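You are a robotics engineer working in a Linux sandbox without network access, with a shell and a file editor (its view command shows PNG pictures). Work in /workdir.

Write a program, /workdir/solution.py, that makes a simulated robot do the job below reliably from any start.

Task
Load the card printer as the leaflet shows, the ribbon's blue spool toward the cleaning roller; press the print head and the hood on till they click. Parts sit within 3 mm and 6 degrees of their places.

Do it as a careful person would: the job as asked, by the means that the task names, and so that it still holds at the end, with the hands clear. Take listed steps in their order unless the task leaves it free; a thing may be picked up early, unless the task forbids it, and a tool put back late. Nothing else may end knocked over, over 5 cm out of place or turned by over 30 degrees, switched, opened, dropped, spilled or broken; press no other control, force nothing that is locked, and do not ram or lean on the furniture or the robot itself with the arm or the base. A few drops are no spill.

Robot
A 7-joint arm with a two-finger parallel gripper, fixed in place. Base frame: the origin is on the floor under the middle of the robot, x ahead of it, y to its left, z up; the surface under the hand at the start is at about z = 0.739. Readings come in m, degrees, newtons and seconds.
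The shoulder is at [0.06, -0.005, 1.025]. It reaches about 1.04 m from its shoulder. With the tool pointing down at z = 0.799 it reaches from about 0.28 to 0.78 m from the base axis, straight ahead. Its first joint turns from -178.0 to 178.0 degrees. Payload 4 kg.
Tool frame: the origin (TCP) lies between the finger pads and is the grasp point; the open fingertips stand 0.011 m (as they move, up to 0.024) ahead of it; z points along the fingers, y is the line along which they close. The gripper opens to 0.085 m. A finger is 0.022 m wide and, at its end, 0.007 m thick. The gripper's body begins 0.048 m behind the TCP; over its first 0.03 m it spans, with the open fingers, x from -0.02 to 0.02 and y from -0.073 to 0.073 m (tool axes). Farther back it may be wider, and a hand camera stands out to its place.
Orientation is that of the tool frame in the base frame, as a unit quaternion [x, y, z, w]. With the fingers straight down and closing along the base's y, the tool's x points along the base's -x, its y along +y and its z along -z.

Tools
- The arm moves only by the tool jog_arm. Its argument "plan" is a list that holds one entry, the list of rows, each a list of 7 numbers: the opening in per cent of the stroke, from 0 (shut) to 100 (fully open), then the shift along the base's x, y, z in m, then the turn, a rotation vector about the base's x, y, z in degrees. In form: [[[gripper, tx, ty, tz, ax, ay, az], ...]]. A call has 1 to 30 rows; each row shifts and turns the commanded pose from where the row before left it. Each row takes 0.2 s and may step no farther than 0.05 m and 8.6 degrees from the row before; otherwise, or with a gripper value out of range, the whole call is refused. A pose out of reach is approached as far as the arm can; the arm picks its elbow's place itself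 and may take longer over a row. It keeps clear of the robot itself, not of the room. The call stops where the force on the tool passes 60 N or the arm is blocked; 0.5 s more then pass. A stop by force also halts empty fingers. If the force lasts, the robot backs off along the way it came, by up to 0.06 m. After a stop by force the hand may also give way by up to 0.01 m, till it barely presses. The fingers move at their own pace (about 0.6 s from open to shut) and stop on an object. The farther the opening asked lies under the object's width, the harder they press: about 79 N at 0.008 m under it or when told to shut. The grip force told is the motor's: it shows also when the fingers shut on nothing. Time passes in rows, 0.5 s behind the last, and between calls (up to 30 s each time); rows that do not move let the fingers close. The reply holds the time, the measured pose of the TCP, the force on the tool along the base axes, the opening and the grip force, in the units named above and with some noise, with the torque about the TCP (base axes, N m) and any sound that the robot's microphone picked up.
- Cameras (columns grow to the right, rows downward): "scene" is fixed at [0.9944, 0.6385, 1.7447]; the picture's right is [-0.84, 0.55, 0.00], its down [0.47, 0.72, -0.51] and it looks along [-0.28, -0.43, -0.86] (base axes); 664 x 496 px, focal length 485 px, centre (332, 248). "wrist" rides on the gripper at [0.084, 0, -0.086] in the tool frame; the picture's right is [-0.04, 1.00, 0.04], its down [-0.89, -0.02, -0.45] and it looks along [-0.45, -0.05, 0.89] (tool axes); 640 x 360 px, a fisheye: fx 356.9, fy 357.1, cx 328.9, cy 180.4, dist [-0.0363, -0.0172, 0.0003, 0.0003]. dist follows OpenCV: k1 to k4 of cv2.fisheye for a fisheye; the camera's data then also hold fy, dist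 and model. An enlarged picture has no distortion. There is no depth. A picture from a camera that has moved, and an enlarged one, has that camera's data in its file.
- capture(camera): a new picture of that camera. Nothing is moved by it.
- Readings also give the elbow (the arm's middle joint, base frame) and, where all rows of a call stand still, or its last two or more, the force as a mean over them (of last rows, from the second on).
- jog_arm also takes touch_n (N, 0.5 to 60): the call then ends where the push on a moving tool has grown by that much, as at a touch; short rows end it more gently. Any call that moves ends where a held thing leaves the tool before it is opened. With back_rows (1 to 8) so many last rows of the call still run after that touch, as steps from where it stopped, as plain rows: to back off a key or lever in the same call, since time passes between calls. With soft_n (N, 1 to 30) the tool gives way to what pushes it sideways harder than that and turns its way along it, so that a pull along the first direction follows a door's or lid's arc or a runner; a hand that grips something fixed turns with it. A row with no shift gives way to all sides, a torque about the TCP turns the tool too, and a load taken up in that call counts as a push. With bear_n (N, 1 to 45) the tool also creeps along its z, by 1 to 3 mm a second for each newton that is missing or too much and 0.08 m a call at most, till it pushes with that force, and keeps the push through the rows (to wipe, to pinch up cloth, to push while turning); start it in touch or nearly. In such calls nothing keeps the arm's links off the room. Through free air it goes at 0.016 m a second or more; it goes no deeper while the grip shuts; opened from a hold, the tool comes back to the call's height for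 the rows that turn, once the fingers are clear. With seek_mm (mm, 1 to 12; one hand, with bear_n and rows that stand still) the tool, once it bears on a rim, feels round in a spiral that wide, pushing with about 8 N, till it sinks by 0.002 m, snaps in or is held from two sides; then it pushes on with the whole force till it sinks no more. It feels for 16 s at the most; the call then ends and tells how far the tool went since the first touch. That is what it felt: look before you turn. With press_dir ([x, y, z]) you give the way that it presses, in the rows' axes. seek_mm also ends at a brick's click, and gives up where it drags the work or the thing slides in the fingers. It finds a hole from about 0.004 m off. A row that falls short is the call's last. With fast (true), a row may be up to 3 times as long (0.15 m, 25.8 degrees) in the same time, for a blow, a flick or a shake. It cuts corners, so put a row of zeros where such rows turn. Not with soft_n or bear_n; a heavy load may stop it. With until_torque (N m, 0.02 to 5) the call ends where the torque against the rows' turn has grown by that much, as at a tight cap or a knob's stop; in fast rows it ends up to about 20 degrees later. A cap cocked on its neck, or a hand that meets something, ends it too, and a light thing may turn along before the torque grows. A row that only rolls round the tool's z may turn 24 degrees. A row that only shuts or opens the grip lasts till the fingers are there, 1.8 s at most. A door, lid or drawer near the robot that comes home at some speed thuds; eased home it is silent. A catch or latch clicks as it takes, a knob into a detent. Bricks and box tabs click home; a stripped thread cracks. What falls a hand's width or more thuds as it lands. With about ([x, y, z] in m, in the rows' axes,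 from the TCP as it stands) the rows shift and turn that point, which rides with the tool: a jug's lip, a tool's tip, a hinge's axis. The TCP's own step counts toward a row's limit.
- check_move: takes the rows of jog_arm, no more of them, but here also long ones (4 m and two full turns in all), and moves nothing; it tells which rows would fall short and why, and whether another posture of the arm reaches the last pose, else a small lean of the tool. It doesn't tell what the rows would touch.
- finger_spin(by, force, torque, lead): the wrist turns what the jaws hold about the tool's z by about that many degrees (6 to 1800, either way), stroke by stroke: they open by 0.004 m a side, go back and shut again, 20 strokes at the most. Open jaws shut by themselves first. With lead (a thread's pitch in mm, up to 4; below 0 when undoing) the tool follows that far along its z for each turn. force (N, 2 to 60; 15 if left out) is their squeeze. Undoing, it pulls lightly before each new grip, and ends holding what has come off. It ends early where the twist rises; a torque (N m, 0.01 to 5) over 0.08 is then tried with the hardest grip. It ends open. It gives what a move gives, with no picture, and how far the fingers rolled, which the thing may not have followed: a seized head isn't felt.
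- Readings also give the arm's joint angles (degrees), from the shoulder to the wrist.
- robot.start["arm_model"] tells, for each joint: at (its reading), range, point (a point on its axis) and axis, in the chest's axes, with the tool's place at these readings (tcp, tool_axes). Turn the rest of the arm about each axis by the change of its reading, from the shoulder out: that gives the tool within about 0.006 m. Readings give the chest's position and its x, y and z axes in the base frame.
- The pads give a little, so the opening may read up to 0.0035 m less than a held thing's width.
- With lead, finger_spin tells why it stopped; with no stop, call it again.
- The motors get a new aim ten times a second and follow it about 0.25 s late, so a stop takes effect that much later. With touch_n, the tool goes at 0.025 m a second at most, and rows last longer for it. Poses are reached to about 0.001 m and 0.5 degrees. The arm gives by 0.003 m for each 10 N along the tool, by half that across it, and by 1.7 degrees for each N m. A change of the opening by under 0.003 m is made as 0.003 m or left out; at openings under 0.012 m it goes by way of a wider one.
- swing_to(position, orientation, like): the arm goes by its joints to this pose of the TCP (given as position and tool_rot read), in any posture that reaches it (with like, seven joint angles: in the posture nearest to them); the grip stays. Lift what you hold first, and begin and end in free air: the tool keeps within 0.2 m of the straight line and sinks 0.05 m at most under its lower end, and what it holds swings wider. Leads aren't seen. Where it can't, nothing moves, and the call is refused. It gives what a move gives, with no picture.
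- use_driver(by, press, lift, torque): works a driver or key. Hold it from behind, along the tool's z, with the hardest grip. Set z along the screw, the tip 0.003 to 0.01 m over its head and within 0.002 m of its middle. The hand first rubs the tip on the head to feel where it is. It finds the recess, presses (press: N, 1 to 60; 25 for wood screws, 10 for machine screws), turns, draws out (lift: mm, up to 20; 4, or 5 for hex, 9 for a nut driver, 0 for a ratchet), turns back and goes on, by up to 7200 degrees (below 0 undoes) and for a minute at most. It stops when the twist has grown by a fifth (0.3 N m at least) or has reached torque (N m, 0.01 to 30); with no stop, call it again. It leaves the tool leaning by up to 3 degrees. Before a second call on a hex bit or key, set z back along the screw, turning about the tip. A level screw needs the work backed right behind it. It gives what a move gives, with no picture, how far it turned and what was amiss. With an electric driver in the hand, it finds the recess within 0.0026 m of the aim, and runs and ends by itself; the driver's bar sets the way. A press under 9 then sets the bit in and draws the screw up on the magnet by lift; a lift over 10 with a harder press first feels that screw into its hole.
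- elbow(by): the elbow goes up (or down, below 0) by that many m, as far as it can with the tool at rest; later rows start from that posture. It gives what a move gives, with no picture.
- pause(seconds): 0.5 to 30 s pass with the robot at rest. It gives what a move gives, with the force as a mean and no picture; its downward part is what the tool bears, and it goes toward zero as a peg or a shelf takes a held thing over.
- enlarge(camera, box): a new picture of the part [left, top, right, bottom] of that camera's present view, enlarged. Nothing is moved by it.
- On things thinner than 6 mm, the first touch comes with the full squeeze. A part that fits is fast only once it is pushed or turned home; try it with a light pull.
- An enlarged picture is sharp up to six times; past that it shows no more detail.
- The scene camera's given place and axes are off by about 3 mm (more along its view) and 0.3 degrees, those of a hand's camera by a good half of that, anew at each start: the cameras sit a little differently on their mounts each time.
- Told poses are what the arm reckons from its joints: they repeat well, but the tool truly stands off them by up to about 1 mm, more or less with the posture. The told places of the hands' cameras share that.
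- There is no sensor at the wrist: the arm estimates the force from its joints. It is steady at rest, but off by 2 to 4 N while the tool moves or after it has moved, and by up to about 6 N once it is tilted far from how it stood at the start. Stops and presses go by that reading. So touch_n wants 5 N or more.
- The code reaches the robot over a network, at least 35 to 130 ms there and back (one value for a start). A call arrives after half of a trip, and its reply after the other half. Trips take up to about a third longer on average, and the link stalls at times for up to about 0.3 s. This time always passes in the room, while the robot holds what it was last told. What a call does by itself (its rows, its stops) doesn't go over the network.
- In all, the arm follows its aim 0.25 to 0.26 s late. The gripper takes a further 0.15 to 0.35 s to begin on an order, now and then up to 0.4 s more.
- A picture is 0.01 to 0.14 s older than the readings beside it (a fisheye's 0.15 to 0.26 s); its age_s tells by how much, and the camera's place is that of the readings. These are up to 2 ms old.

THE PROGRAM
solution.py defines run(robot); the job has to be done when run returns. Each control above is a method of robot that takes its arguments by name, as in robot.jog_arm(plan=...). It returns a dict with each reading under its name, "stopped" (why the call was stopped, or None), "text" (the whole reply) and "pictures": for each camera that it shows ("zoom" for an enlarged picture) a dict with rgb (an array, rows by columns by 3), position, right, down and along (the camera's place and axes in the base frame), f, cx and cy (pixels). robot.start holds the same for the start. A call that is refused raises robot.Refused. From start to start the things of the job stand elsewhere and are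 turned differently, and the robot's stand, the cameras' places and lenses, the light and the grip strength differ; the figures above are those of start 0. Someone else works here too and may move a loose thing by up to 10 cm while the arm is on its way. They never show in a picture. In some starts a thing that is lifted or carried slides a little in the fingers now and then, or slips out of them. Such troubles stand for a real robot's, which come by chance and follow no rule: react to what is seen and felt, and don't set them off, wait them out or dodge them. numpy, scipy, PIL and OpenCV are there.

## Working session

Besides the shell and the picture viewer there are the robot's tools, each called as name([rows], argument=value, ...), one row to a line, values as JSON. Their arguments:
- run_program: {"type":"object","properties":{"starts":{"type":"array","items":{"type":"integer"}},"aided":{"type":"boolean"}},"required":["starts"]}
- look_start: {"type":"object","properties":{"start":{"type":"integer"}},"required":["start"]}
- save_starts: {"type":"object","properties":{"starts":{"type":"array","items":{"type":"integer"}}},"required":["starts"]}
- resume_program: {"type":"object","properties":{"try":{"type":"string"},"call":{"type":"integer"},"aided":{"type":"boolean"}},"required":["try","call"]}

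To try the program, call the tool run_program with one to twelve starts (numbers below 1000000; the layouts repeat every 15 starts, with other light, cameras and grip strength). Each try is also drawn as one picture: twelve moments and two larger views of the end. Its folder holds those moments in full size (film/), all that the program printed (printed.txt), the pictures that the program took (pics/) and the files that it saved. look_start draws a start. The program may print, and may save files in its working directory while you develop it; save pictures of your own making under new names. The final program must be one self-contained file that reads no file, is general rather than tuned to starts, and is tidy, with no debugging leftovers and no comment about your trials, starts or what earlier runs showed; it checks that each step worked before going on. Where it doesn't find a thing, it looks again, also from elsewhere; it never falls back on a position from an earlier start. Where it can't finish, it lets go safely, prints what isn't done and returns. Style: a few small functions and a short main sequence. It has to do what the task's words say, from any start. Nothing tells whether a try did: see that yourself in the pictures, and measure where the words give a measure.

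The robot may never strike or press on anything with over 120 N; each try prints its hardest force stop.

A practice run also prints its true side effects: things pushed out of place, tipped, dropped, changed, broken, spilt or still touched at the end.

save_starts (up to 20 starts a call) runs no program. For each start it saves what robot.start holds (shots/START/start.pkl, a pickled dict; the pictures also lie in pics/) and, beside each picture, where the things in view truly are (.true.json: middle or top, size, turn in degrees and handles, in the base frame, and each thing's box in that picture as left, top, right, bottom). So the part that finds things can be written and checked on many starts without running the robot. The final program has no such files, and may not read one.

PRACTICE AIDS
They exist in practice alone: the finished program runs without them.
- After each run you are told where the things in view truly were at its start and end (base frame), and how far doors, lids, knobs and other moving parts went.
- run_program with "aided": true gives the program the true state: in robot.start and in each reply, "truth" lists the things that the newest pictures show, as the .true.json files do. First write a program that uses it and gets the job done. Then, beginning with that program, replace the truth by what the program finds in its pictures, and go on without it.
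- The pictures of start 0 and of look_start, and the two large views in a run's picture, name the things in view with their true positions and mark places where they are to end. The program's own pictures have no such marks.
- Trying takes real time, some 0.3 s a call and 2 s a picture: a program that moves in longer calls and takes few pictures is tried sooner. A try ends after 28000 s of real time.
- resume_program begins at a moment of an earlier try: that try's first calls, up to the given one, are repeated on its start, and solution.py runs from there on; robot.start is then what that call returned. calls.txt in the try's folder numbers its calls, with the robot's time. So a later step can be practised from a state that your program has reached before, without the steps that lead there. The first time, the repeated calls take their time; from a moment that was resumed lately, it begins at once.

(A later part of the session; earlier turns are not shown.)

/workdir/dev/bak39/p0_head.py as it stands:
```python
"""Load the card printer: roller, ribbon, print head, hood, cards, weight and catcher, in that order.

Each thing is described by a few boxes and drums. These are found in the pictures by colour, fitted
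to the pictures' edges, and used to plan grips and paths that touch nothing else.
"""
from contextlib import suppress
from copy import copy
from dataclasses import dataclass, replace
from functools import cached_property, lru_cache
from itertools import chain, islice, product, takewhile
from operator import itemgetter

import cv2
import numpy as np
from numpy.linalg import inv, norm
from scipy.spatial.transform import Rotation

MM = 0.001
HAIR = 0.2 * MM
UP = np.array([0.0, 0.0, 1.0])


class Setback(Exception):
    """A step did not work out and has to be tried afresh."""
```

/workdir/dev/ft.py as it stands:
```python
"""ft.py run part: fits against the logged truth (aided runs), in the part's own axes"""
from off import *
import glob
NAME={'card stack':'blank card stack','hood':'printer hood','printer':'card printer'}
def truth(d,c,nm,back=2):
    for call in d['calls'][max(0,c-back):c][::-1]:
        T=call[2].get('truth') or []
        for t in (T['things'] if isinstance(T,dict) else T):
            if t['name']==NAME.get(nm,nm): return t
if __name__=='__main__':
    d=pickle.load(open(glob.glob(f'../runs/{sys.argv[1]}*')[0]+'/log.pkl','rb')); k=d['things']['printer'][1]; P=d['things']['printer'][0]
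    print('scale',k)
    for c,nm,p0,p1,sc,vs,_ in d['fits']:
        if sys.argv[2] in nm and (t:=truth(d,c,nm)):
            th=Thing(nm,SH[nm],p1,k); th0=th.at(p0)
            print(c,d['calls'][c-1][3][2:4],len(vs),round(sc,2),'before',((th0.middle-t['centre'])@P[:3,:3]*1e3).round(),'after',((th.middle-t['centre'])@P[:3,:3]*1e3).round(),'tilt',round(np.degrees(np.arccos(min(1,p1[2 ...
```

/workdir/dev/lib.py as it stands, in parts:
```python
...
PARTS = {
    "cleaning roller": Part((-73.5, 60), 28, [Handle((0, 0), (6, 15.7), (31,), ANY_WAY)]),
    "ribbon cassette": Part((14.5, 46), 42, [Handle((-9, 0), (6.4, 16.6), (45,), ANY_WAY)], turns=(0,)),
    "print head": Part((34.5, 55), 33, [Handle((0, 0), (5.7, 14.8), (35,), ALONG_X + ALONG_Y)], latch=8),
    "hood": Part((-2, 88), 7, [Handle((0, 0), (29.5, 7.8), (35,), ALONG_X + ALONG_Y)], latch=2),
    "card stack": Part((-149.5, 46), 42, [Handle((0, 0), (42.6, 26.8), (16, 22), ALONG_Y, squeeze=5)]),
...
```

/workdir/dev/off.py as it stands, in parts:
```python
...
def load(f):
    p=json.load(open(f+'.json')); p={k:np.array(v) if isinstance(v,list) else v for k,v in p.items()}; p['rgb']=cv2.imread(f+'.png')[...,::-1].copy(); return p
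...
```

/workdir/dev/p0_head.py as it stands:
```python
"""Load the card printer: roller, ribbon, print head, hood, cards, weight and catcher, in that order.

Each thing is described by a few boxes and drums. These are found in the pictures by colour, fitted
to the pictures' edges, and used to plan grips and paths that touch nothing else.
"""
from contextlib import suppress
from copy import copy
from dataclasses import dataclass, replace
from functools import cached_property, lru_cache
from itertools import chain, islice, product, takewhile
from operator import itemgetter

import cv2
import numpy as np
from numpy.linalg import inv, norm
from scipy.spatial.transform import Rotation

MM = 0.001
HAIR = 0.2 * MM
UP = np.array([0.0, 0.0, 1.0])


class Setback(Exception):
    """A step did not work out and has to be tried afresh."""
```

```bash
cd /workdir/dev; ls; cat p4_arm.py; python3 tr.py 043_start99 174 186
```

```text
bak39
build.sh
cal.py
cal2.py
cal3.py
cal4.py
carry.py
chk.py
col.py
dimfit.py
ed.py
fall.py
feas.py
first.py
fit1.py
fit2.py
fits.py
ft.py
ht.py
hz.py
ins.py
js.py
last.py
layouts.json
lf.py
lg.py
lib.py
lint.py
lk.py
lk2.py
mc.py
off.py
p0_head.py
p1_geometry.py
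p2_things.py
p3_vision.py
p4_arm.py
p5_bench.py
p6_plan.py
p7_job.py
p8_run.py
p9_debug.py
p9_drag.txt
p9_drop.txt
p9_off.txt
pm.py
rb.py
rt.py
sc.py
sc2.py
seat.py
sg.py
sl.py
sl2.py
sl3.py
slips.py
t1.py
t2.py
t3.py
t4.py
tab.py
tab2.py
tint.py
tk.py
tr.py
u.py
vw.py
# ---------------------------------------------------------------- the arm

STROKE = 85
LINK_ROOM = (0.059, 0.057, 0.052)   # kept free round the axes of the upper arm, the forearm and the wrist


class Arm:
    """The robot's kinematics and its plain moves."""

    def __init__(self, robot):
        self.robot, self.reading, self.opening, self.clicked = robot, robot.start, STROKE, False
        self.aim, model = self.tool[:3, 3], robot.start["arm_model"]
        self.chest = frame(*robot.start["chest axes"], robot.start["chest position"])
        self.zero, self.pivots, self.axes, self.limits = (np.array(model[key]) for key in ("at", "point", "axis", "range"))
        self.home = frame(*model["tool_axes"], model["tcp"])
        (self.shoulder, elbow, wrist), tool = self.skeleton(np.zeros(7))
        self.shoulder[:2] = apply(self.chest, self.pivots[0])[:2]
        self.upper, self.fore, self.hand = np.diff([self.shoulder[2], elbow[2], wrist[2], tool[2, 3]])

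    @property
    def tool(self):
        return frame(*Rotation.from_quat(self.reading["tool_rot"]).as_matrix().T, self.reading["position"])

    @property
    def joints(self):
        return np.array(self.reading["joint angles"])

    @property
    def force(self):
        return np.array(self.reading.get("mean force", self.reading["wrist_force"]))

    @property
    def holding(self):
        return self.gap > self.opening + 0.8 and self.reading["gripper_force"] > 5

    @property
    def gap(self):
        return float(np.clip(self.reading["finger_gap"] / MM, 0, STROKE))

    def skeleton(self, joints):
        """Shoulder, elbow and wrist, and the tool's pose."""
        chain, pivots = self.chest, []
        for pivot, axis, angle in zip(self.pivots, self.axes, joints - self.zero):
            pivots.append(apply(chain, pivot))
            chain = chain @ shift(*pivot) @ turn(*unit(axis) * angle) @ shift(*-pivot)
        return np.array(pivots[1::2]), chain @ self.home

    def limbs(self):
        """The hand and the links, as they stand in the cameras' way."""
        shoulder, elbow, wrist = self.skeleton(self.joints)[0]
        return [Thing("hand", hand_shape(round(self.gap)), self.tool),
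                link(shoulder, elbow), link(elbow, wrist), link(wrist, wrist + 0.11 * self.tool[:3, 2])]

    def postures(self, tools):
        """Joint angles with the elbow straight up for a stack of tool poses; NaN where out of reach."""
        x, y, z = (tools[:, :3, 3] - self.hand * tools[:, :3, 2] - self.shoulder).T
        heading, out = np.arctan2(y, x), np.hypot(x, y)
        with np.errstate(invalid="ignore"):
            bend = np.arccos((out ** 2 + z ** 2 - self.upper ** 2 - self.fore ** 2) / (2 * self.upper * self.fore))
        lean = np.arctan2(out, z) - np.arctan2(self.fore * np.sin(bend), self.upper + self.fore * np.cos(bend))
        forearm = Rotation.from_euler("ZY", np.nan_to_num(np.c_[heading, lean + bend])).as_matrix()
        wrist = forearm.transpose(0, 2, 1) @ tools[:, :3, :3] * (-1, -1, 1)
        sign = np.where(wrist[:, 0, 2] < 0, -1, 1)
        twist = -np.arctan2(sign * wrist[:, 1, 2], sign * wrist[:, 0, 2])
        roll = -np.arctan2(sign * wrist[:, 2, 1], -sign * wrist[:, 2, 0])
        return np.degrees(np.c_[heading, lean, 0 * bend, bend, twist, sign * np.arccos(wrist[:, 2, 2].clip(-1, 1)), roll])

    def play(self, joints):
        return np.minimum(joints - self.limits[:, 0], self.limits[:, 1] - joints)

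    def strain(self, tools):
        """A cost for nearing the joints' ends or a straight wrist; infinite where a pose can't be taken."""
        joints = self.postures(tools)
        cost = (np.maximum(np.array([20, 20, 20, 38, 20, 15, 25]) - self.play(joints), 0) ** 2).sum(1) / 8
        cost += np.maximum(18 - abs(joints[:, 5]), 0) ** 2 / 8
        return np.where((self.play(joints) > [5, 5, 5, 10, 5, 4, 8]).all(1), cost, np.inf)

    def nearest_posture(self, tool, joints=None):
        """The posture for a pose, with the wrist flipped over if that is how it already stands."""
        posture = self.postures(tool[None])[0]
        if not (self.play(posture) > 0).all():
            raise Setback("the arm does not reach there")
        flipped = posture * (1, 1, 1, 1, 1, -1, 1) - 180 * np.sign(posture) * (0, 0, 0, 0, 1, 0, 1)
        return flipped if norm(flipped - (self.joints if joints is None else joints)) < 60 else posture

    def ways_up(self, joints):
        """Chains of postures that lift the tool in a line and then by the shoulder, at the cost of their heights.

        An outstretched arm hardly rises, so it is drawn in as well.
        """
        tool, stretch = self.skeleton(joints)[1], np.clip((48 - joints[3]) / 15, 0, 1)
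        way = UP - stretch * unit((tool[:3, 3] - self.shoulder) * (1, 1, 0))
        tools = np.array([shift(*height * way) for height in (0.05, 0.1)]) @ tool
        lifts = [self.nearest_posture(lifted, joints) for lifted in tools[np.isfinite(self.strain(tools))]]
        for lift, angle in product([joints, *lifts], (0, 2, 4, 7, 10, 14, 20, 30, 42)):
            if norm(lift - joints) < 60 and angle <= max(lift[1], 0):
                raised = lift - angle * np.eye(7)[1]
                yield self.skeleton(raised)[1][2, 3] + 0.2 * stretch * (lift is joints), [joints, lift, raised]

    def swing_to(self, tool, joints):
        self.reading = self.robot.swing_to(position=tool[:3, 3].tolist(), like=joints.tolist(),
                                           orientation=Rotation.from_matrix(tool[:3, :3]).as_quat().tolist())
        self.aim = (self.tool if self.reading["stopped"] else tool)[:3, 3]
        return not self.reading["stopped"]

    def swing(self, joints, halvings=4):
        """Goes to a posture by the joints, in smaller steps if that is refused; False if the move was stopped."""
        tool = self.skeleton(joints)[1]
        with suppress(self.robot.Refused):
            return self.swing_to(tool, joints)
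        if norm(joints - self.joints) < 25 or not halvings:
            return self.glide(tool)
        return all(self.swing(posture, halvings - 1) for posture in np.linspace(self.joints, joints, 3)[1:])

    def jog(self, steps, **options):
        rows = [[100 * self.opening / STROKE, *map(float, step)] for step in steps]
        self.reading = self.robot.jog_arm(plan=[rows], **options)
        self.clicked |= any(sound in self.reading.get("heard", "") for sound in ("snap", "click"))
        through = not (self.reading["stopped"] or "out of reach" in self.reading["text"])
        self.aim = self.aim + np.sum(steps, 0)[:3] if through else self.tool[:3, 3]
        return through

    def glide(self, goal, speed=0.06, **options):
        """Goes straight to a pose at about that speed (m/s); False if the move was stopped or fell short."""
        way, rotation = difference(self.tool, goal)
        count = int(np.clip(np.ceil(max(norm(way) / (0.2 * speed), norm(rotation) / 4)), 1, 28))
        return self.jog([np.r_[way, rotation] / count] * count + [np.zeros(6)] * 2, **options)

    def line_up(self, goal):
        """Goes to a pose and makes up for what the arm falls short."""
        for _ in range(4):
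            self.glide(goal, speed=0.02)
            if norm(difference(self.tool, goal)[0][:2]) < 0.5 * MM:
                break

    def rise(self, height, **options):
        return self.glide(shift(z=height) @ self.tool, **options)

    def feel_round(self):
        """Bears down lightly and circles, so that a load on a rim drops into its pocket; then aims where it stands."""
        self.jog([np.zeros(6)] * 3, bear_n=8, seek_mm=4, press_dir=[0, 0, -1])
        with suppress(self.robot.Refused):
            self.swing_to(self.tool, self.joints)

    def ease(self):
        """Takes back the part of the last push by which the arm has only given way."""
        self.jog([np.r_[self.tool[:3, 3] - self.aim, 0, 0, 0] / 3] * 3)

    def set_jaws(self, opening):
        self.opening = float(np.clip(opening, 0, STROKE))
        self.settle()

    def settle(self):
        self.jog([np.zeros(6)] * 3)


174 glide<insert [0.5 0.6 -25.6] g16 [637.3 -223.1 895.5] F[1.0 -0.2 0.0] gap28.6/86 
   fit print head [54, 55] 0.51 [-0.4 0.2 -0.1] [0.1 -0.1 -0.7]
   fit print head [54, 55] 0.70 [0.1 -0.3 -0.0] [0.4 -0.2 -0.7]
   fit print head [54, 55] 0.70 [-0.0 2.8 -0.3] [4.2 -0.1 0.6]
   fit printer [54, 55] 0.80 [-0.1 -0.0 -0.0] [-0.0 -0.0 -0.0]
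   176 SIGHT in hand [ 0.27 -0.3 -0.59] [ 0.46 -0.16 0.43] printer [-0.02 0.06] 0.01
177 glide<line_up [0.3 0.3 -0.7] g16 [638.1 -222.5 894.5] F[1.3 0.2 0.1] gap28.6/86 
178 glide<line_up [-0.5 -0.3 0.3] g16 [637.4 -222.9 895.5] F[-0.2 0.2 -0.7] gap28.6/86 
179 glide<lower [0.2 0.1 -41.7] g16 [637.7 -222.8 858.9] F[2.9 0.5 -7.9] gap28.6/86 stopped in row 15: the force on the tool changed by as much  heard: snap
180 ease<goes_home [0.0 0.0 0.0] g16 [637.8 -223.0 860.8] F[0.6 0.6 -8.6] gap28.6/86 
181 ease<let_go [0.1 -0.2 1.9] g16 [638.7 -222.9 862.0] F[-0.4 0.9 -11.1] gap28.6/86 
182 settle<set_jaws [0.0 0.0 0.0] g37 [638.7 -222.8 862.1] F[0.6 0.6 -0.9] gap37.1/0 
183 glide<let_go [-1.4 -30.5 51.7] g37 [636.6 -254.4 917.1] F[0.0 1.3 -1.6] gap37.1/0 
184 swing_to<swing<travel  [591.7 -232.9 967.4] F[1.9 -0.2 -0.8] gap37.1/0 
185 swing_to<swing<travel  [428.1 -537.7 966.4] F[2.0 -0.7 0.7] gap37.1/0 
186 settle<travel [0.0 0.0 0.0] g37 [428.3 -537.5 966.0] F[2.1 -0.7 0.6] gap37.1/0 
```

```bash
cd /workdir/dev; cat p7_job.py
```

```text
# ---------------------------------------------------------------- the steps

HEADINGS = (0, 0, 0, 60, -60, 120, -120) * 2    # one for each go at a part: the side from which the camera looks
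HARDEST_PRESS = 52


def look_for(bench, name, heading):
    """Finds for a part: near where it was last seen, then also from two more sides, then anywhere on the table."""
    if part := bench.things.get(name):
        views = [bench.look_down_on(part.middle, 0.3, heading), bench.look("scene", at=part.middle)]
        bench.check_on(bench.besides(name, *bench.done), views)
        yield from bench.search_nearby(part, views)
        views += [bench.look_down_on(part.middle, 0.36, heading, (slant, 0)) for slant in (-25, 25)]
        yield bench.search_fallen(part, views)
    bench.scan(heading)
    yield bench.search_table(name)


def pick(bench, part, grip, wary):
    """Takes a part up, looking twice on the way where it lies; if wary, only so long as it is plainly still there."""
    arm = bench.arm
    arm.set_jaws(grip.width + WIDE)
    bench.travel(part.pose @ grip.tool @ STAND_OFF)
    for tolerance in (10, 5):
        score, seen = bench.refine(part, [bench.look()])
        if score > CONFIRMED and seen.near(part.pose, tolerance * MM, tolerance):
            part = seen
        elif wary:
            raise Setback("it no longer lies where it was seen")
        if not arm.glide(part.pose @ grip.tool, touch_n=9):
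            raise Setback("the fingers met something on the way to it")
    arm.set_jaws(grip.width - grip.squeeze)
    if not (arm.holding and (grip.skew or abs(arm.gap - grip.width) < 4)):
        raise Setback("the jaws did not close on its handle")
    if grip.skew:
        turned = [part.at(part.pose @ turn(z=share * grip.skew)) for share in np.linspace(0, 1, 5)]
        part = best_fit(turned, SLIDING, [bench.look()], bench.besides(part.name))[1]
    bench.load = bench.as_picked = part.at(inv(arm.tool) @ part.pose)
    bench.refuge = part.pose
    del bench.things[part.name]
    arm.rise(bench.sunk(part) + HOVER, speed=0.02, touch_n=10)
    if "force" in (arm.reading["stopped"] or "") or not arm.holding:
        raise Setback("it did not come up with the hand")


def drag(bench, part):
    """Slides a part that can't be gripped where it lies over the table, with the shut fingers bearing on its top."""
    arm, (tool, way) = bench.arm, plan_drag(bench, part)
    arm.set_jaws(0)
    bench.travel(shift(z=HOVER) @ tool)
    score, seen = bench.refine(part, [bench.look(), bench.look("scene", at=part.middle)])
    if score < CONFIRMED or not seen.near(part.pose, 10 * MM, 10):
        raise Setback("it no longer lies where it was seen")
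    arm.glide(shift(z=-2 * MM) @ seen.pose @ inv(part.pose) @ tool, touch_n=8)
    arm.glide(shift(*way) @ arm.tool, speed=0.012, bear_n=8, press_dir=[0, 0, -1])
    arm.rise(HOVER)


def sight_load(bench):
    """Measures how the load sits in the fingers; what the printer shows of the arm's own error is counted in."""
    arm, printer = bench.arm, bench.things["printer"]
    if not arm.holding:
        raise Setback("it slipped out of the fingers")
    part, as_picked = (load.at(arm.tool @ load.pose) for load in (bench.load, bench.as_picked))
    views = [bench.look(), bench.look("scene", at=part.middle, radius=0.13)]
    sagged = track(as_picked, SAGGING, views, bench.besides())
    swung = max((track(start, FREE, views, bench.besides()) for start in (part, sagged[1])), key=itemgetter(0))
    leeway, (score, part) = (FREE, swung) if outdoes(swung, sagged) else (SAGGING, sagged)
    if score < CONFIRMED:
        raise Setback("it does not sit in the fingers as it should")
    if printer.distance(part.middle[None], 0.15)[0] < 0.12:
        printer = track(printer, SLIDING, views, [part, *bench.besides("printer")])[1]
        part, printer = fit({part: leeway, printer: SLIDING}, views, bench.besides("printer"), (1.5, 1.5, 1, 1, 1), ARM_ERROR)
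        bench.note(printer)
    bench.load = part.at(inv(arm.tool) @ part.pose)


def let_go(bench, gape):
    """Takes the pressure off, opens the jaws by that much and draws the hand back as far as there is room."""
    arm = bench.arm
    arm.ease()
    if bench.load:
        bench.note(bench.load.at(arm.tool @ bench.load.pose))
        bench.load = None
    arm.set_jaws(arm.gap + gape)
    retreats = arm.tool @ np.linspace(STAND_OFF, np.eye(4), 5)
    arm.glide(next(filter(bench.admits, retreats), retreats[0]))


def landing(bench, part):
    """The tool's pose that stands the load at this place; one that has swung too far to be righted there lands askew."""
    if not bench.can_bring(part.pose):
        part = part.resting(part.pose @ inv(bench.as_picked.pose) @ bench.load.pose, part.foot)
    return part.pose @ inv(bench.load.pose)


def set_down(bench, goal):
    """Stands the load on the table, turned as it hangs once it is over its goal."""
    arm, part = bench.arm, bench.load.at(goal)
    bench.travel(shift(z=bench.sunk(part) + HOVER) @ landing(bench, part))
    bench.refuge = goal
    sight_load(bench)
    yaw = difference(goal, arm.tool @ bench.load.pose)[1][2]
    target = landing(bench, part.resting(turn(z=yaw) @ goal, part.foot))
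    arm.glide(shift(z=bench.sunk(part) + HOVER / 2) @ target)
    arm.glide(shift(z=-4 * MM) @ target, speed=0.015, touch_n=8)
    let_go(bench, WIDE)


def press(arm, free_force, hardest, lowest):
    """Pushes straight down, ever harder, till something clicks or the tool is that low; False if neither comes."""
    for _ in range(30):
        if arm.clicked or arm.tool[2, 3] < lowest:
            return True
        force = arm.force - free_force
        step = np.r_[force[:2] / 6, -np.clip((hardest - force[2]) / 3, 1.5, 3)] * MM
        if force[2] > hardest or not arm.glide(shift(*step) @ arm.tool):
            break
    return arm.clicked


def lower(arm, goal, part, doubt):
    """Lowers the tool to a pose, pressing hard only if the part has to click in there; False if it doesn't get home.

    The hand feels round if the part may have stopped on the rim, given that the pose may be too high by doubt.
    """
    free_force, arm.clicked, height = arm.force, False, goal[2, 3]

    def goes_home(within):
        home = press(arm, free_force, 10, height + part.latch * MM + within)
        if home and part.latch:
            home = press(arm, free_force, HARDEST_PRESS, height - 6 * MM) and arm.clicked
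        arm.ease()
        return home

    arm.glide(shift(z=-4 * MM) @ goal, speed=0.015, touch_n=14)
    if goes_home(4 * MM if part.latch else min(4 * MM, part.depth / 3 * MM - doubt)):
        return True
    arm.feel_round()
    return goes_home(min(4, 0.6 * part.depth) * MM)


def insert(bench, goal):
    """Carries the load over its seat, lines it up by sight, lowers it, presses it home if need be, and lets go."""
    arm, name, printer = bench.arm, bench.load.name, bench.things["printer"]
    depth, in_printer = bench.sunk(bench.load.at(goal)), inv(printer.pose) @ goal

    def target(height):
        seat = bench.things["printer"].pose @ in_printer
        if not bench.can_bring(seat):
            raise Setback("it sits too far askew in the fingers to be seated")
        return shift(z=height) @ seat @ inv(bench.load.pose)

    bench.check_on([printer], [bench.look("scene", at=printer.middle)])
    height_as_picked = target(0)[2, 3]
    bench.travel(target(depth + HOVER))
    sight_load(bench)
    arm.glide(target(depth + HOVER - 5 * MM))
    for _ in range(3):
        if not arm.glide(target(depth + 5 * MM), touch_n=12):
            raise Setback("it met something above its seat")
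        sight_load(bench)
        arm.line_up(target(depth + 4 * MM))
        if lower(arm, target(0), PARTS[name], np.clip(target(0)[2, 3] - height_as_picked, 0, 4 * MM)):
            return let_go(bench, NARROW)
    raise Setback("it does not go home in its seat")


def sits_home(bench, part):
    """Whether a part is in its place; as one picture tells little of depth, a near miss is measured anew from three sides."""
    if bench.seated(part, lenience=4) and not bench.seated(part):
        views = [bench.look_down_on(part.middle, 0.28, 0, slant) for slant in ((-30, 0), (0, -25), (30, 0))]
        bench.confirm(bench.things["printer"], views)
        part = bench.refine(part, views)[1]
        bench.note(part)
    return bench.seated(part)


def check_seat(bench, name):
    """Looks whether a part that has just been let go sits in its place."""
    part = bench.things[name]
    views = [bench.look(), bench.look("scene", at=part.middle, radius=0.13)]
    bench.confirm(bench.things["printer"], views)
    if not (bench.confirm(part, views) and sits_home(bench, bench.things[name])):
        raise Setback("it does not sit in its place")


def recover(bench):
    """Leaves the hand empty and clear after a setback; a load goes to the table, if it can to where it last lay."""
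    arm = bench.arm
    arm.settle()
    if bench.load and arm.holding:
        part = bench.load.at(bench.refuge)
        places = chain([part], (part.resting(part.pose, spot) for spot in free_spots(bench, part)))
        goals = (place.pose for place in places if bench.on_table(place) and bench.can_bring(place.pose))
        with suppress(Setback, bench.robot.Refused):
            return set_down(bench, next(goals, part.pose))
        if arm.holding:
            arm.rise(bench.table - arm.tool[2, 3], touch_n=8)
    let_go(bench, NARROW)


def review(bench):
    """Looks whether a mishap has moved the printer or unseated a part that stands out of it, which is then no longer done."""
    printer = bench.things["printer"]
    views = [bench.look_down_on(printer.middle, 0.38), bench.look("scene", at=printer.middle)]
    bench.confirm(printer, views)
    for part in [bench.things[name] for name in takewhile(lambda name: not PARTS[name].latch, reversed(bench.done))]:
        if part.shape.size[2] > PARTS[part.name].depth * MM:
            score, seen = bench.refine(part, views)
            if score > SURE and not sits_home(bench, seen):
                bench.done.remove(part.name)


def next_part(bench):
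    return next((name for name in PARTS if name not in bench.done), None)


def move(bench, name, heading, setbacks):
    """Takes a part to its seat, or to a stop on the way there; it is looked for more closely after each setback."""
    before = bench.things.get(name)
    if not bench.accept(look_for(bench, name, heading), enough=SURE + 0.08 * setbacks):
        raise Setback("it is not to be seen")
    if setbacks:
        review(bench)
        if next_part(bench) != name:
            return
    if PARTS[name].latch or not sits_home(bench, bench.things[name]):
        part = bench.things[name]
        grip, goal = plan(bench, part)
        if not grip:
            return drag(bench, part)
        bench.tried += [part.pose @ grip.tool, goal @ grip.tool]
        pick(bench, part, grip, wary=not (setbacks and before and part.near(before.pose, 5 * MM, 5)))
        if bench.on_table(part.at(goal)):
            return set_down(bench, goal)
        insert(bench, goal)
        if not PARTS[name].latch:
            check_seat(bench, name)
    bench.done.append(name)
    bench.tried.clear()


def load_printer(bench):
    headings, setbacks = {name: list(HEADINGS) for name in PARTS}, dict.fromkeys(PARTS, 0)
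    while (name := next_part(bench)) and headings[name]:
        try:
            move(bench, name, headings[name].pop(0), setbacks[name])
        except (Setback, bench.robot.Refused) as setback:
            print(f"{name}: {setback}")
            setbacks[name] += 1
            recover(bench)
```

```bash
cd /workdir/dev; export OMP_NUM_THREADS=1; python3 hz.py 043_start99 'print head' | tail -20; cat hz.py; cat p9_debug.py; grep -n "" /workdir/runs/043_start99/calls.txt | sed -n 176,186p
```

```text
213 ['glide', 'press'] z 4 [0.639, -0.208, 0.827] 0 [ 641.  -171.8  888.1] [-2.6, 1.7, 13.5] 
214 ['glide', 'press'] z 4 [0.639, -0.208, 0.827] 0 [ 641.1 -171.7  888. ] [-2.3, 1.0, 17.5] 
215 ['glide', 'press'] z 4 [0.639, -0.208, 0.827] 0 [ 641.2 -171.7  888. ] [-0.9, 1.2, 21.0] 
216 ['glide', 'press'] z 4 [0.639, -0.208, 0.827] 0 [ 641.2 -171.7  888. ] [-2.5, 1.5, 25.1] 
217 ['glide', 'press'] z 4 [0.639, -0.208, 0.827] 0 [ 641.1 -171.6  887.8] [-3.0, 1.3, 28.7] 
218 ['glide', 'press'] z 4 [0.639, -0.208, 0.827] 0 [ 641.  -171.5  887.6] [-4.4, 1.6, 31.7] 
219 ['glide', 'press'] z 4 [0.639, -0.208, 0.827] 0 [ 640.6 -171.5  887. ] [-2.2, 0.8, 33.8] snap
220 ['ease', 'goes_home'] z 4 [0.639, -0.208, 0.827] 0 [ 640.6 -171.5  887. ] [-0.2, 1.2, 1.8] 
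221 ['ease', 'let_go'] z 4 [0.639, -0.208, 0.827] 0 [ 640.7 -171.5  887. ] [0.2, 1.1, 0.6] 
252 ['ease', 'goes_home'] z 4 [0.639, -0.208, 0.827] 0 [649.  -31.8 824.7] [0.6, 0.7, -1.8] 
253 ['ease', 'let_go'] z 4 [0.639, -0.208, 0.827] 0 [649.1 -31.9 825.1] [0.7, 0.7, -1.9] 
289 ['ease', 'goes_home'] z 4 [0.639, -0.208, 0.827] 0 [649.3 -33.2 856.8] [0.1, 0.0, 0.8] 
290 ['ease', 'let_go'] z 4 [0.639, -0.208, 0.827] 0 [649.3 -33.2 856.8] [0.3, -0.1, 0.4] 
322 ['glide', 'press'] z 4 [0.639, -0.208, 0.827] 0 [ 633.  -320.4  802.3] [-1.3, 1.0, 7.4] 
323 ['glide', 'press'] z 4 [0.639, -0.208, 0.827] 0 [ 633.  -320.5  802.4] [-0.8, 1.4, 11.4] 
324 ['glide', 'press'] z 4 [0.639, -0.208, 0.827] 0 [ 633.  -320.2  802.5] [0.6, -2.2, 12.0] 
325 ['ease', 'goes_home'] z 4 [0.639, -0.208, 0.827] 0 [ 632.9 -319.9  802.5] [2.2, -0.3, 0.9] 
326 ['feel_round', 'lower'] z 4 [0.638, -0.208, 0.827] 0 [ 630.5 -319.6  802.4] [5.2, -9.1, 5.6] 
328 ['ease', 'goes_home'] z 4 [0.638, -0.208, 0.827] 0 [ 630.3 -319.5  802.4] [1.4, -0.4, -0.9] 
329 ['ease', 'let_go'] z 4 [0.638, -0.208, 0.827] 0 [ 630.3 -319.5  802.4] [1.3, -0.4, -1.0] 
from sl import *
r=glob.glob(f'/workdir/runs/{sys.argv[1]}*')[0]; d=pickle.load(open(r+'/log.pkl','rb')); k=d['things']['printer'][1]; nm=sys.argv[2]; last=None
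for c,call in enumerate(d['calls'],1):
    t=truth(d,c,nm,1); P=truth(d,c,'printer',200)
    if t and P:
        z=(t['foot_top_z'][0]-P['foot_top_z'][0])*1e3-PARTS[nm].seat[1]*k; rep=call[2]
        if -5<z<20 and (t!=last or 'heard' in rep or 'press' in call[3] or 'ease' in call[3]): print(c,call[3][1:3],f'z {z:.0f}',t['centre'],t['tilt'],np.round(np.array(rep.get('position',0))*1e3,1),rep.get('wrist_force'),rep.get('heard',''))
        last=t
import time, pickle, json, traceback
np.set_printoptions(precision=2, suppress=True, linewidth=170)
class Spy:
    def __init__(s, robot): s._r, s.start, s.Refused, s.calls = robot, robot.start, robot.Refused, []
    def __getattr__(s, name):
        def call(**k):
            import sys
            f, st = sys._getframe(1), []
            while f and len(st) < 5: st.append(f.f_code.co_name); f = f.f_back
            try: r = getattr(s._r, name)(**k)
            except s.Refused as e: s.calls.append((name, k, dict(text='REFUSED ' + str(e)), st)); raise
            s.calls.append((name, k, {a: b for a, b in r.items() if a != 'pictures'}, st)); return r
        return call
_D = dict(views=[], fits=[], notes=[])
_look, _track, _init, _plan, _sight = Bench.look, track, Bench.__init__, plan, sight_load
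def _i(b, robot): _D['b'] = b; _init(b, robot)
def _l(b, *a, **k):
    v = _look(b, *a, **k); v.index = len(_D['views']); _D['views'].append((v.camera, v.limbs[0].pose, b.arm.gap, len(b.robot.calls), b.arm.skeleton(b.arm.joints)[0])); return v
def track(thing, leeway, views, others):
    r = _track(thing, leeway, views, others)
    _D['fits'].append((len(_D['b'].robot.calls), thing.name, thing.pose, r[1].pose, r[0], [v.index for v in views], {t.name: (t.pose, t.scale) for t in others})); return r
def plan(b, part):
    g, goal = _plan(b, part)
    if not g: _D['notes'].append((len(b.robot.calls), f'PLAN {part.name} none')); return g, goal
    tl = lambda T: np.degrees(np.arccos(min(1, -(T @ g.tool)[2, 2])))
    _D['notes'].append((len(b.robot.calls), f"PLAN {part.name} w{g.width:.0f} c{g.cost:.0f} tilt {tl(part.pose):.0f}>{tl(goal):.0f} goal {goal[:3, 3].round(3)}")); return g, goal
def sight_load(b):
    old, P = b.load.pose, b.things['printer'].pose; r = _sight(b); d = difference(old, b.load.pose); e = difference(P, b.things['printer'].pose)
    _D['notes'].append((len(b.robot.calls), f"SIGHT in hand {d[0] * 1e3} {d[1]} printer {e[0][:2] * 1e3} {e[1][2]:.2f}")); return r
Bench.look, Bench.__init__ = _l, _i
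_run = run
def run(robot):
    spy = Spy(robot)
    try: _run(spy)
    except Exception: traceback.print_exc()
    b = _D.pop('b')
    last, o = {}, {}
    for c in spy.calls:
        T = c[2].get('truth') or []
        for t in (T['things'] if isinstance(T, dict) else T): last[t['name']] = t
        for t in (T['things'] if isinstance(T, dict) else T):
            n = {'blank card stack': 'card stack', 'printer hood': 'hood'}.get(t['name'], t['name']); P = last.get('card printer')
            if n in PARTS and P:
                e = apply(inv(turn(z=P['yaw'])), np.array(t['centre']) - P['centre']) + (0, 0, (P['size'][2] - t['size'][2]) / 2) - np.array([PARTS[n].seat[0], 0, PARTS[n].seat[1]]) * MM * b.scale
                o[n] = f"{n[-6:]} {e[0] * 1e3:.0f},{e[1] * 1e3:.0f},{e[2] * 1e3:.0f}/{(t['yaw'] - P['yaw'] + 90) % (360 if 'ribbon' in n else 180) - 90:.0f},{t['tilt']}".replace('-0', '0')
    if 'card printer leaflet' in last and 'leaflet' in b.things:
        t, L = last['card printer leaflet'], b.things['leaflet']; o['L'] = f"leaflet {norm(L.middle - t['centre']) * 1e3:.0f}/{(L.scale * .392 - t['size'][0]) * 1e3:.0f}"
    print('AUDIT', *o.values(), 'leant', [i for i, c in enumerate(spy.calls, 1) if 'leant' in c[2]['text']][:4], 'seeks', [i for i, c in enumerate(spy.calls, 1) if 'seek_mm' in c[1]], 'maxF', max(round(norm(c[2].get('wrist_force', 0))) for c in spy.calls))
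    pickle.dump(dict(_D, calls=spy.calls, things={n: (t.pose, t.scale) for n, t in b.things.items()}, mounts=b.mounts, spans=b.table_spans, axes=b.table_axes), open('log.pkl', 'wb'))
176:176 412.7 s enlarge
177:177 416.8 s jog_arm
178:178 418.1 s jog_arm
179:179 421.7 s jog_arm
180:180 423.0 s jog_arm
181:181 424.2 s jog_arm
182:182 427.1 s jog_arm
183:183 429.3 s jog_arm
184:184 431.2 s swing_to
185:185 435.4 s swing_to
186:186 436.6 s jog_arm
```

```bash
cd /workdir/dev; cat tr.py; ls /workdir/runs | tail -50
```

```text
"""trace of a run: tr.py run [from [to]]"""
from u import *
import glob,re
exec(open('p0_head.py').read()); exec(open('p1_geometry.py').read())
np.set_printoptions(precision=1)
r=glob.glob(f'/workdir/runs/{sys.argv[1]}*')[0]; d=pickle.load(open(r+'/log.pkl','rb'))
a=int(sys.argv[2]) if len(sys.argv)>2 else 0; z=int(sys.argv[3]) if len(sys.argv)>3 else 9999
brief=len(sys.argv)<=2
f=lambda v:'['+' '.join(f'{x:.1f}' for x in v)+']'
for i,(n,k,rep,st) in enumerate(d['calls'],1):
    if not a<=i<=z: continue
    snd=re.findall(r'.*(?:heard|REFUSED).*',rep['text'])
    if n!='enlarge' and (not brief or rep.get('stopped') or snd):
        who='<'.join(x for x in st[:3] if x not in('jog',))
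        mv=f(np.sum(k['plan'][0],0)[1:4]*1e3)+f" g{k['plan'][0][0][0]*.85:.0f}" if n=='jog_arm' else ''
        print(i,who,mv,*((f(np.array(rep['position'])*1e3),'F'+f(rep['wrist_force']),f"gap{rep['finger_gap']*1e3:.1f}/{rep['gripper_force']:.0f}") if 'position' in rep else ()),(rep.get('stopped') or '')[:60],*snd)
    for c,nm,p0,p1,sc,vs,_ in d['fits']:
        if c==i and (not brief or sc<.5): e=difference(p0,p1); print('   fit',nm,vs,f'{sc:.2f}',f(e[0]*1e3),f(e[1]))
    for c,t in d['notes']:
        if c==i and (not brief or 'SIGHT' not in t): print('  ',c,re.sub(' +',' ',t))
033_start52
033_start53
033_start54
033_start55
034_start54
035_start54
036_start55
036_start56
036_start57
036_start58
036_start59
036_start60
037_start55
037_start56
038_start61
038_start62
038_start63
038_start64
038_start65
038_start66
039_start67
039_start68
039_start69
039_start70
039_start71
039_start72
040_start69
040_start70
040_start73
040_start74
040_start84
040_start87
041_start75
041_start76
041_start77
041_start78
041_start79
041_start80
042_start81
042_start82
042_start83
042_start85
042_start86
042_start88
043_start100
043_start101
043_start86
043_start89
043_start91
043_start99
```

```bash
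cd /workdir/dev; export OMP_NUM_THREADS=1; python3 hz.py 043_start99 'print head' | head -8; cat > sn.py <<'E'
from sl import *
import glob
for r in sorted(glob.glob('/workdir/runs/0[34][0-9]_*')):
    if int(r.split('/')[-1][:3])<int(sys.argv[1]): continue
    try: d=pickle.load(open(r+'/log.pkl','rb'))
    except Exception: continue
    k=d['things']['printer'][1]
    for c,call in enumerate(d['calls'],1):
        if 'snap' in call[2].get('heard',''):
            out=[]
            for j in range(c-1,c+4):
                rep=d['calls'][j-1][2]
                zs=[]
                for nm in('print head','hood'):
                    try:
                        t=truth(d,j,nm,3); P=truth(d,j,'printer',200)
                    except Exception: t=None
                    if t and P: zs.append((t['foot_top_z'][0]-P['foot_top_z'][0])*1e3-PARTS[nm].seat[1]*k)
                zs=[z for z in zs if -5<z<20]
                if 'position' in rep: out.append(f"{rep['position'][2]*1e3%100:.1f}/F{rep['wrist_force'][2]:.0f}"+(f"/z{zs[-1]:.0f}" if zs else ''))
            print(r.split('/')[-1],c,call[3][2],*out)
E
python3 sn.py 39
```

```text
179 ['glide', 'lower'] z 0 [0.638, -0.208, 0.824] 1 [ 637.7 -222.8  858.9] [2.9, 0.5, -7.9] snap
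180 ['ease', 'goes_home'] z 3 [0.638, -0.208, 0.826] 0 [ 637.8 -223.   860.8] [0.6, 0.6, -8.6] 
181 ['ease', 'let_go'] z 4 [0.639, -0.208, 0.827] 0 [ 638.7 -222.9  862. ] [-0.4, 0.9, -11.1] 
213 ['glide', 'press'] z 4 [0.639, -0.208, 0.827] 0 [ 641.  -171.8  888.1] [-2.6, 1.7, 13.5] 
214 ['glide', 'press'] z 4 [0.639, -0.208, 0.827] 0 [ 641.1 -171.7  888. ] [-2.3, 1.0, 17.5] 
215 ['glide', 'press'] z 4 [0.639, -0.208, 0.827] 0 [ 641.2 -171.7  888. ] [-0.9, 1.2, 21.0] 
216 ['glide', 'press'] z 4 [0.639, -0.208, 0.827] 0 [ 641.2 -171.7  888. ] [-2.5, 1.5, 25.1] 
217 ['glide', 'press'] z 4 [0.639, -0.208, 0.827] 0 [ 641.1 -171.6  887.8] [-3.0, 1.3, 28.7] 
039_start67 141 press 54.2/F34/z5 47.8/F28/z1 47.9/F6/z1 47.9/F6/z1 47.9/F6/z1
039_start67 172 lower 90.7/F2/z9 81.0/F10/z1 81.0/F6/z1 81.0/F6/z1 80.9/F4/z1
039_start68 163 press 61.6/F16/z5 55.7/F12/z-0 55.7/F2/z-0 55.7/F1/z-0 55.6/F1/z-0
039_start68 201 press 85.4/F22/z1 84.4/F25/z0 84.4/F3/z0 84.4/F4/z0 83.8/F-1/z0
039_start70 219 press 59.0/F14/z5 53.9/F11/z-0 53.4/F2/z-0 53.4/F2/z-0 53.4/F2/z-0
039_start70 252 press 82.1/F11/z-0 81.3/F14/z-0 81.3/F-0/z-0 81.3/F1/z-0 81.4/F0/z-0
039_start71 213 lower 76.2/F1 39.4/F7/z0 39.3/F-0/z0 39.4/F-1/z0 40.5/F0/z0
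039_start71 250 press 71.4/F17/z1 70.5/F18/z0 70.5/F-2/z0 70.5/F-2/z0 71.2/F0/z0
039_start72 186 press 63.4/F18/z5 57.3/F14/z-0 57.4/F-1/z-0 57.4/F-1/z-0 57.3/F-2/z-0
039_start72 222 press 89.2/F10/z1 88.4/F14/z-0 88.4/F-1/z-0 88.4/F-2/z-0 88.4/F-1/z-0
040_start69 267 lower 99.0/F0 63.3/F11/z2 63.3/F2/z2 63.3/F1/z2 63.5/F2/z2
040_start69 310 press 86.4/F37/z1 81.2/F32/z0 81.3/F1/z0 81.4/F1/z0 81.3/F1/z0
040_start70 258 press 54.1/F10/z1 52.8/F12/z-0 52.7/F-2/z-0 52.7/F-2/z-0 53.3/F1/z-0
040_start70 292 press 81.3/F11/z1 80.4/F12/z-0 80.4/F1/z-0 80.4/F0/z-0 80.4/F1/z-0
040_start73 188 press 54.8/F14/z5 48.9/F9/z0 48.8/F3/z0 48.8/F3/z0 48.9/F2/z0
040_start73 223 press 82.3/F21/z0 81.7/F26/z0 81.8/F-1/z0 81.8/F3/z0 81.8/F1/z0
040_start74 157 press 59.0/F20/z6 52.3/F13/z0 52.1/F0/z0 52.2/F2/z0 52.2/F2/z0
040_start74 190 press 85.1/F12/z1 84.3/F14/z-0 84.3/F-1/z-0 84.3/F-2/z-0 84.4/F-0/z-0
040_start84 180 lower 93.9/F-2 57.7/F3/z1 57.7/F-3/z1 57.7/F-4/z1 57.6/F-3/z1
040_start84 216 press 87.5/F12/z1 86.3/F16/z0 86.3/F-1/z0 86.3/F-1/z0 86.3/F-1/z0
040_start87 165 press 61.5/F13/z3 58.9/F13/z-0 58.7/F2/z1 58.7/F2/z1 58.6/F1/z1
040_start87 206 press 88.6/F34/z1 87.9/F36/z-0 87.9/F-1/z-0 87.9/F-3/z-0 87.8/F-2/z-0
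041_start75 140 press 58.9/F17/z7 52.6/F13/z0 52.5/F3/z0 52.5/F1/z1 52.5/F3/z0
041_start75 175 lower 0.3/F1/z11 88.9/F7/z1 88.9/F5/z1 88.9/F3/z1 88.9/F1/z1
041_start76 181 lower 87.5/F-2 50.1/F7/z1 50.1/F2/z1 50.1/F1/z1 49.6/F1/z1
041_start76 217 press 81.9/F11/z2 81.3/F13/z1 81.3/F2/z1 81.3/F1/z1 81.2/F1/z1
041_start77 156 press 61.8/F21/z6 55.4/F16/z-1 55.6/F1/z-1 55.8/F-1/z0 55.8/F1/z0
041_start77 186 lower 4.5/F-1/z10 92.9/F6/z-1 92.9/F-3/z-1 92.8/F0/z-1 93.7/F1/z-1
041_start78 139 press 60.3/F16/z0 60.2/F21/z0 60.2/F-1/z0 60.3/F-1/z0 60.3/F-1/z0
041_start78 175 press 93.9/F31/z1 92.8/F34/z0 92.8/F-1/z0 92.8/F2/z0 92.7/F-0/z0
041_start79 139 press 52.2/F13/z5 47.9/F13/z1 47.9/F2/z1 47.9/F2/z1 47.9/F2/z1
041_start79 173 press 81.3/F14/z1 80.4/F18/z-0 80.4/F-1/z-0 80.4/F-2/z-0 80.4/F-1/z-0
041_start80 194 press 49.4/F38/z4 42.7/F32/z-1 42.7/F-6/z-1 42.8/F-9/z-1 42.8/F1/z-1
041_start80 231 press 74.4/F22/z-0 73.8/F26/z-0 73.8/F1/z-0 73.8/F0/z-0 73.8/F0/z-0
042_start81 158 press 71.5/F15/z5 65.0/F8/z0 65.0/F1/z0 65.0/F-0/z0 64.9/F0/z0
042_start81 196 press 99.5/F35 99.2/F39 99.2/F-3 99.2/F-3 99.3/F1
042_start82 141 press 54.1/F27/z7 46.7/F21/z1 46.8/F-0/z1 46.8/F-0/z1 46.8/F-1/z1
042_start82 180 press 87.4/F38/z1 86.5/F41/z0 86.5/F-2/z0 86.5/F-3/z0 86.8/F-0/z0
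042_start83 197 press 58.9/F32/z5 52.4/F26/z-0 52.3/F0/z-0 52.3/F-1/z-0 52.3/F4/z-0
042_start83 230 press 84.3/F17/z0 83.3/F22/z0 83.3/F4/z0 83.3/F-0/z0 83.3/F4/z0
042_start85 231 press 58.8/F28/z6 51.4/F24/z-0 51.8/F-6/z-0 51.8/F-4/z-0 51.8/F-2/z-0
042_start85 262 lower 92.5/F-2/z10 81.7/F6/z0 81.7/F-2/z0 81.7/F-5/z0 82.0/F-2/z0
042_start88 206 press 54.5/F35/z4 48.5/F29/z0 48.5/F-3/z0 48.6/F-7/z0 48.7/F2/z0
042_start88 239 press 82.2/F18/z0 81.7/F22/z0 81.8/F-1/z0 81.8/F-2/z0 81.8/F2/z0
043_start100 226 press 58.2/F38/z6 51.0/F34/z-0 51.1/F-8/z-0 51.3/F-6/z-0 51.3/F-0/z-0
043_start100 259 press 82.0/F9/z1 80.9/F13/z0 80.9/F0/z0 80.9/F1/z0 81.0/F1/z0
043_start101 191 press 45.0/F10/z6 39.4/F10/z0 39.3/F-2/z0 39.4/F-2/z0 40.6/F-0/z0
043_start101 225 press 71.4/F9/z1 70.5/F15/z0 70.5/F-2/z0 70.5/F-1/z0 70.2/F-2/z0
043_start86 255 press 45.1/F22/z1 40.8/F19/z0 40.8/F-6/z0 40.8/F-9/z0 40.8/F0/z0
043_start86 295 press 71.1/F36/z0 70.6/F38/z0 70.6/F3/z0 70.6/F3/z0 70.6/F3/z0
043_start89 164 press 57.9/F22/z5 51.0/F17/z0 51.0/F1/z0 51.0/F1/z0 51.3/F0/z0
043_start89 203 press 84.3/F34/z-0 83.7/F36/z-0 83.7/F-2/z-0 83.7/F-2/z-0 84.0/F0/z-0
043_start91 219 lower 86.9/F-0 50.2/F6/z1 50.3/F0/z1 50.3/F-1/z1 51.2/F0/z1
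043_start91 256 press 82.7/F17/z1 82.1/F20/z1 82.1/F0/z1 82.1/F0/z1 82.2/F2/z1
043_start99 179 lower 95.5/F-1 58.9/F-8/z0 60.8/F-9/z3 62.0/F-11/z4 62.1/F-1/z4
043_start99 219 press 87.6/F32/z-0 87.0/F34/z-0 87.0/F2/z-0 87.0/F1/z-0 87.0/F1/z-0
```

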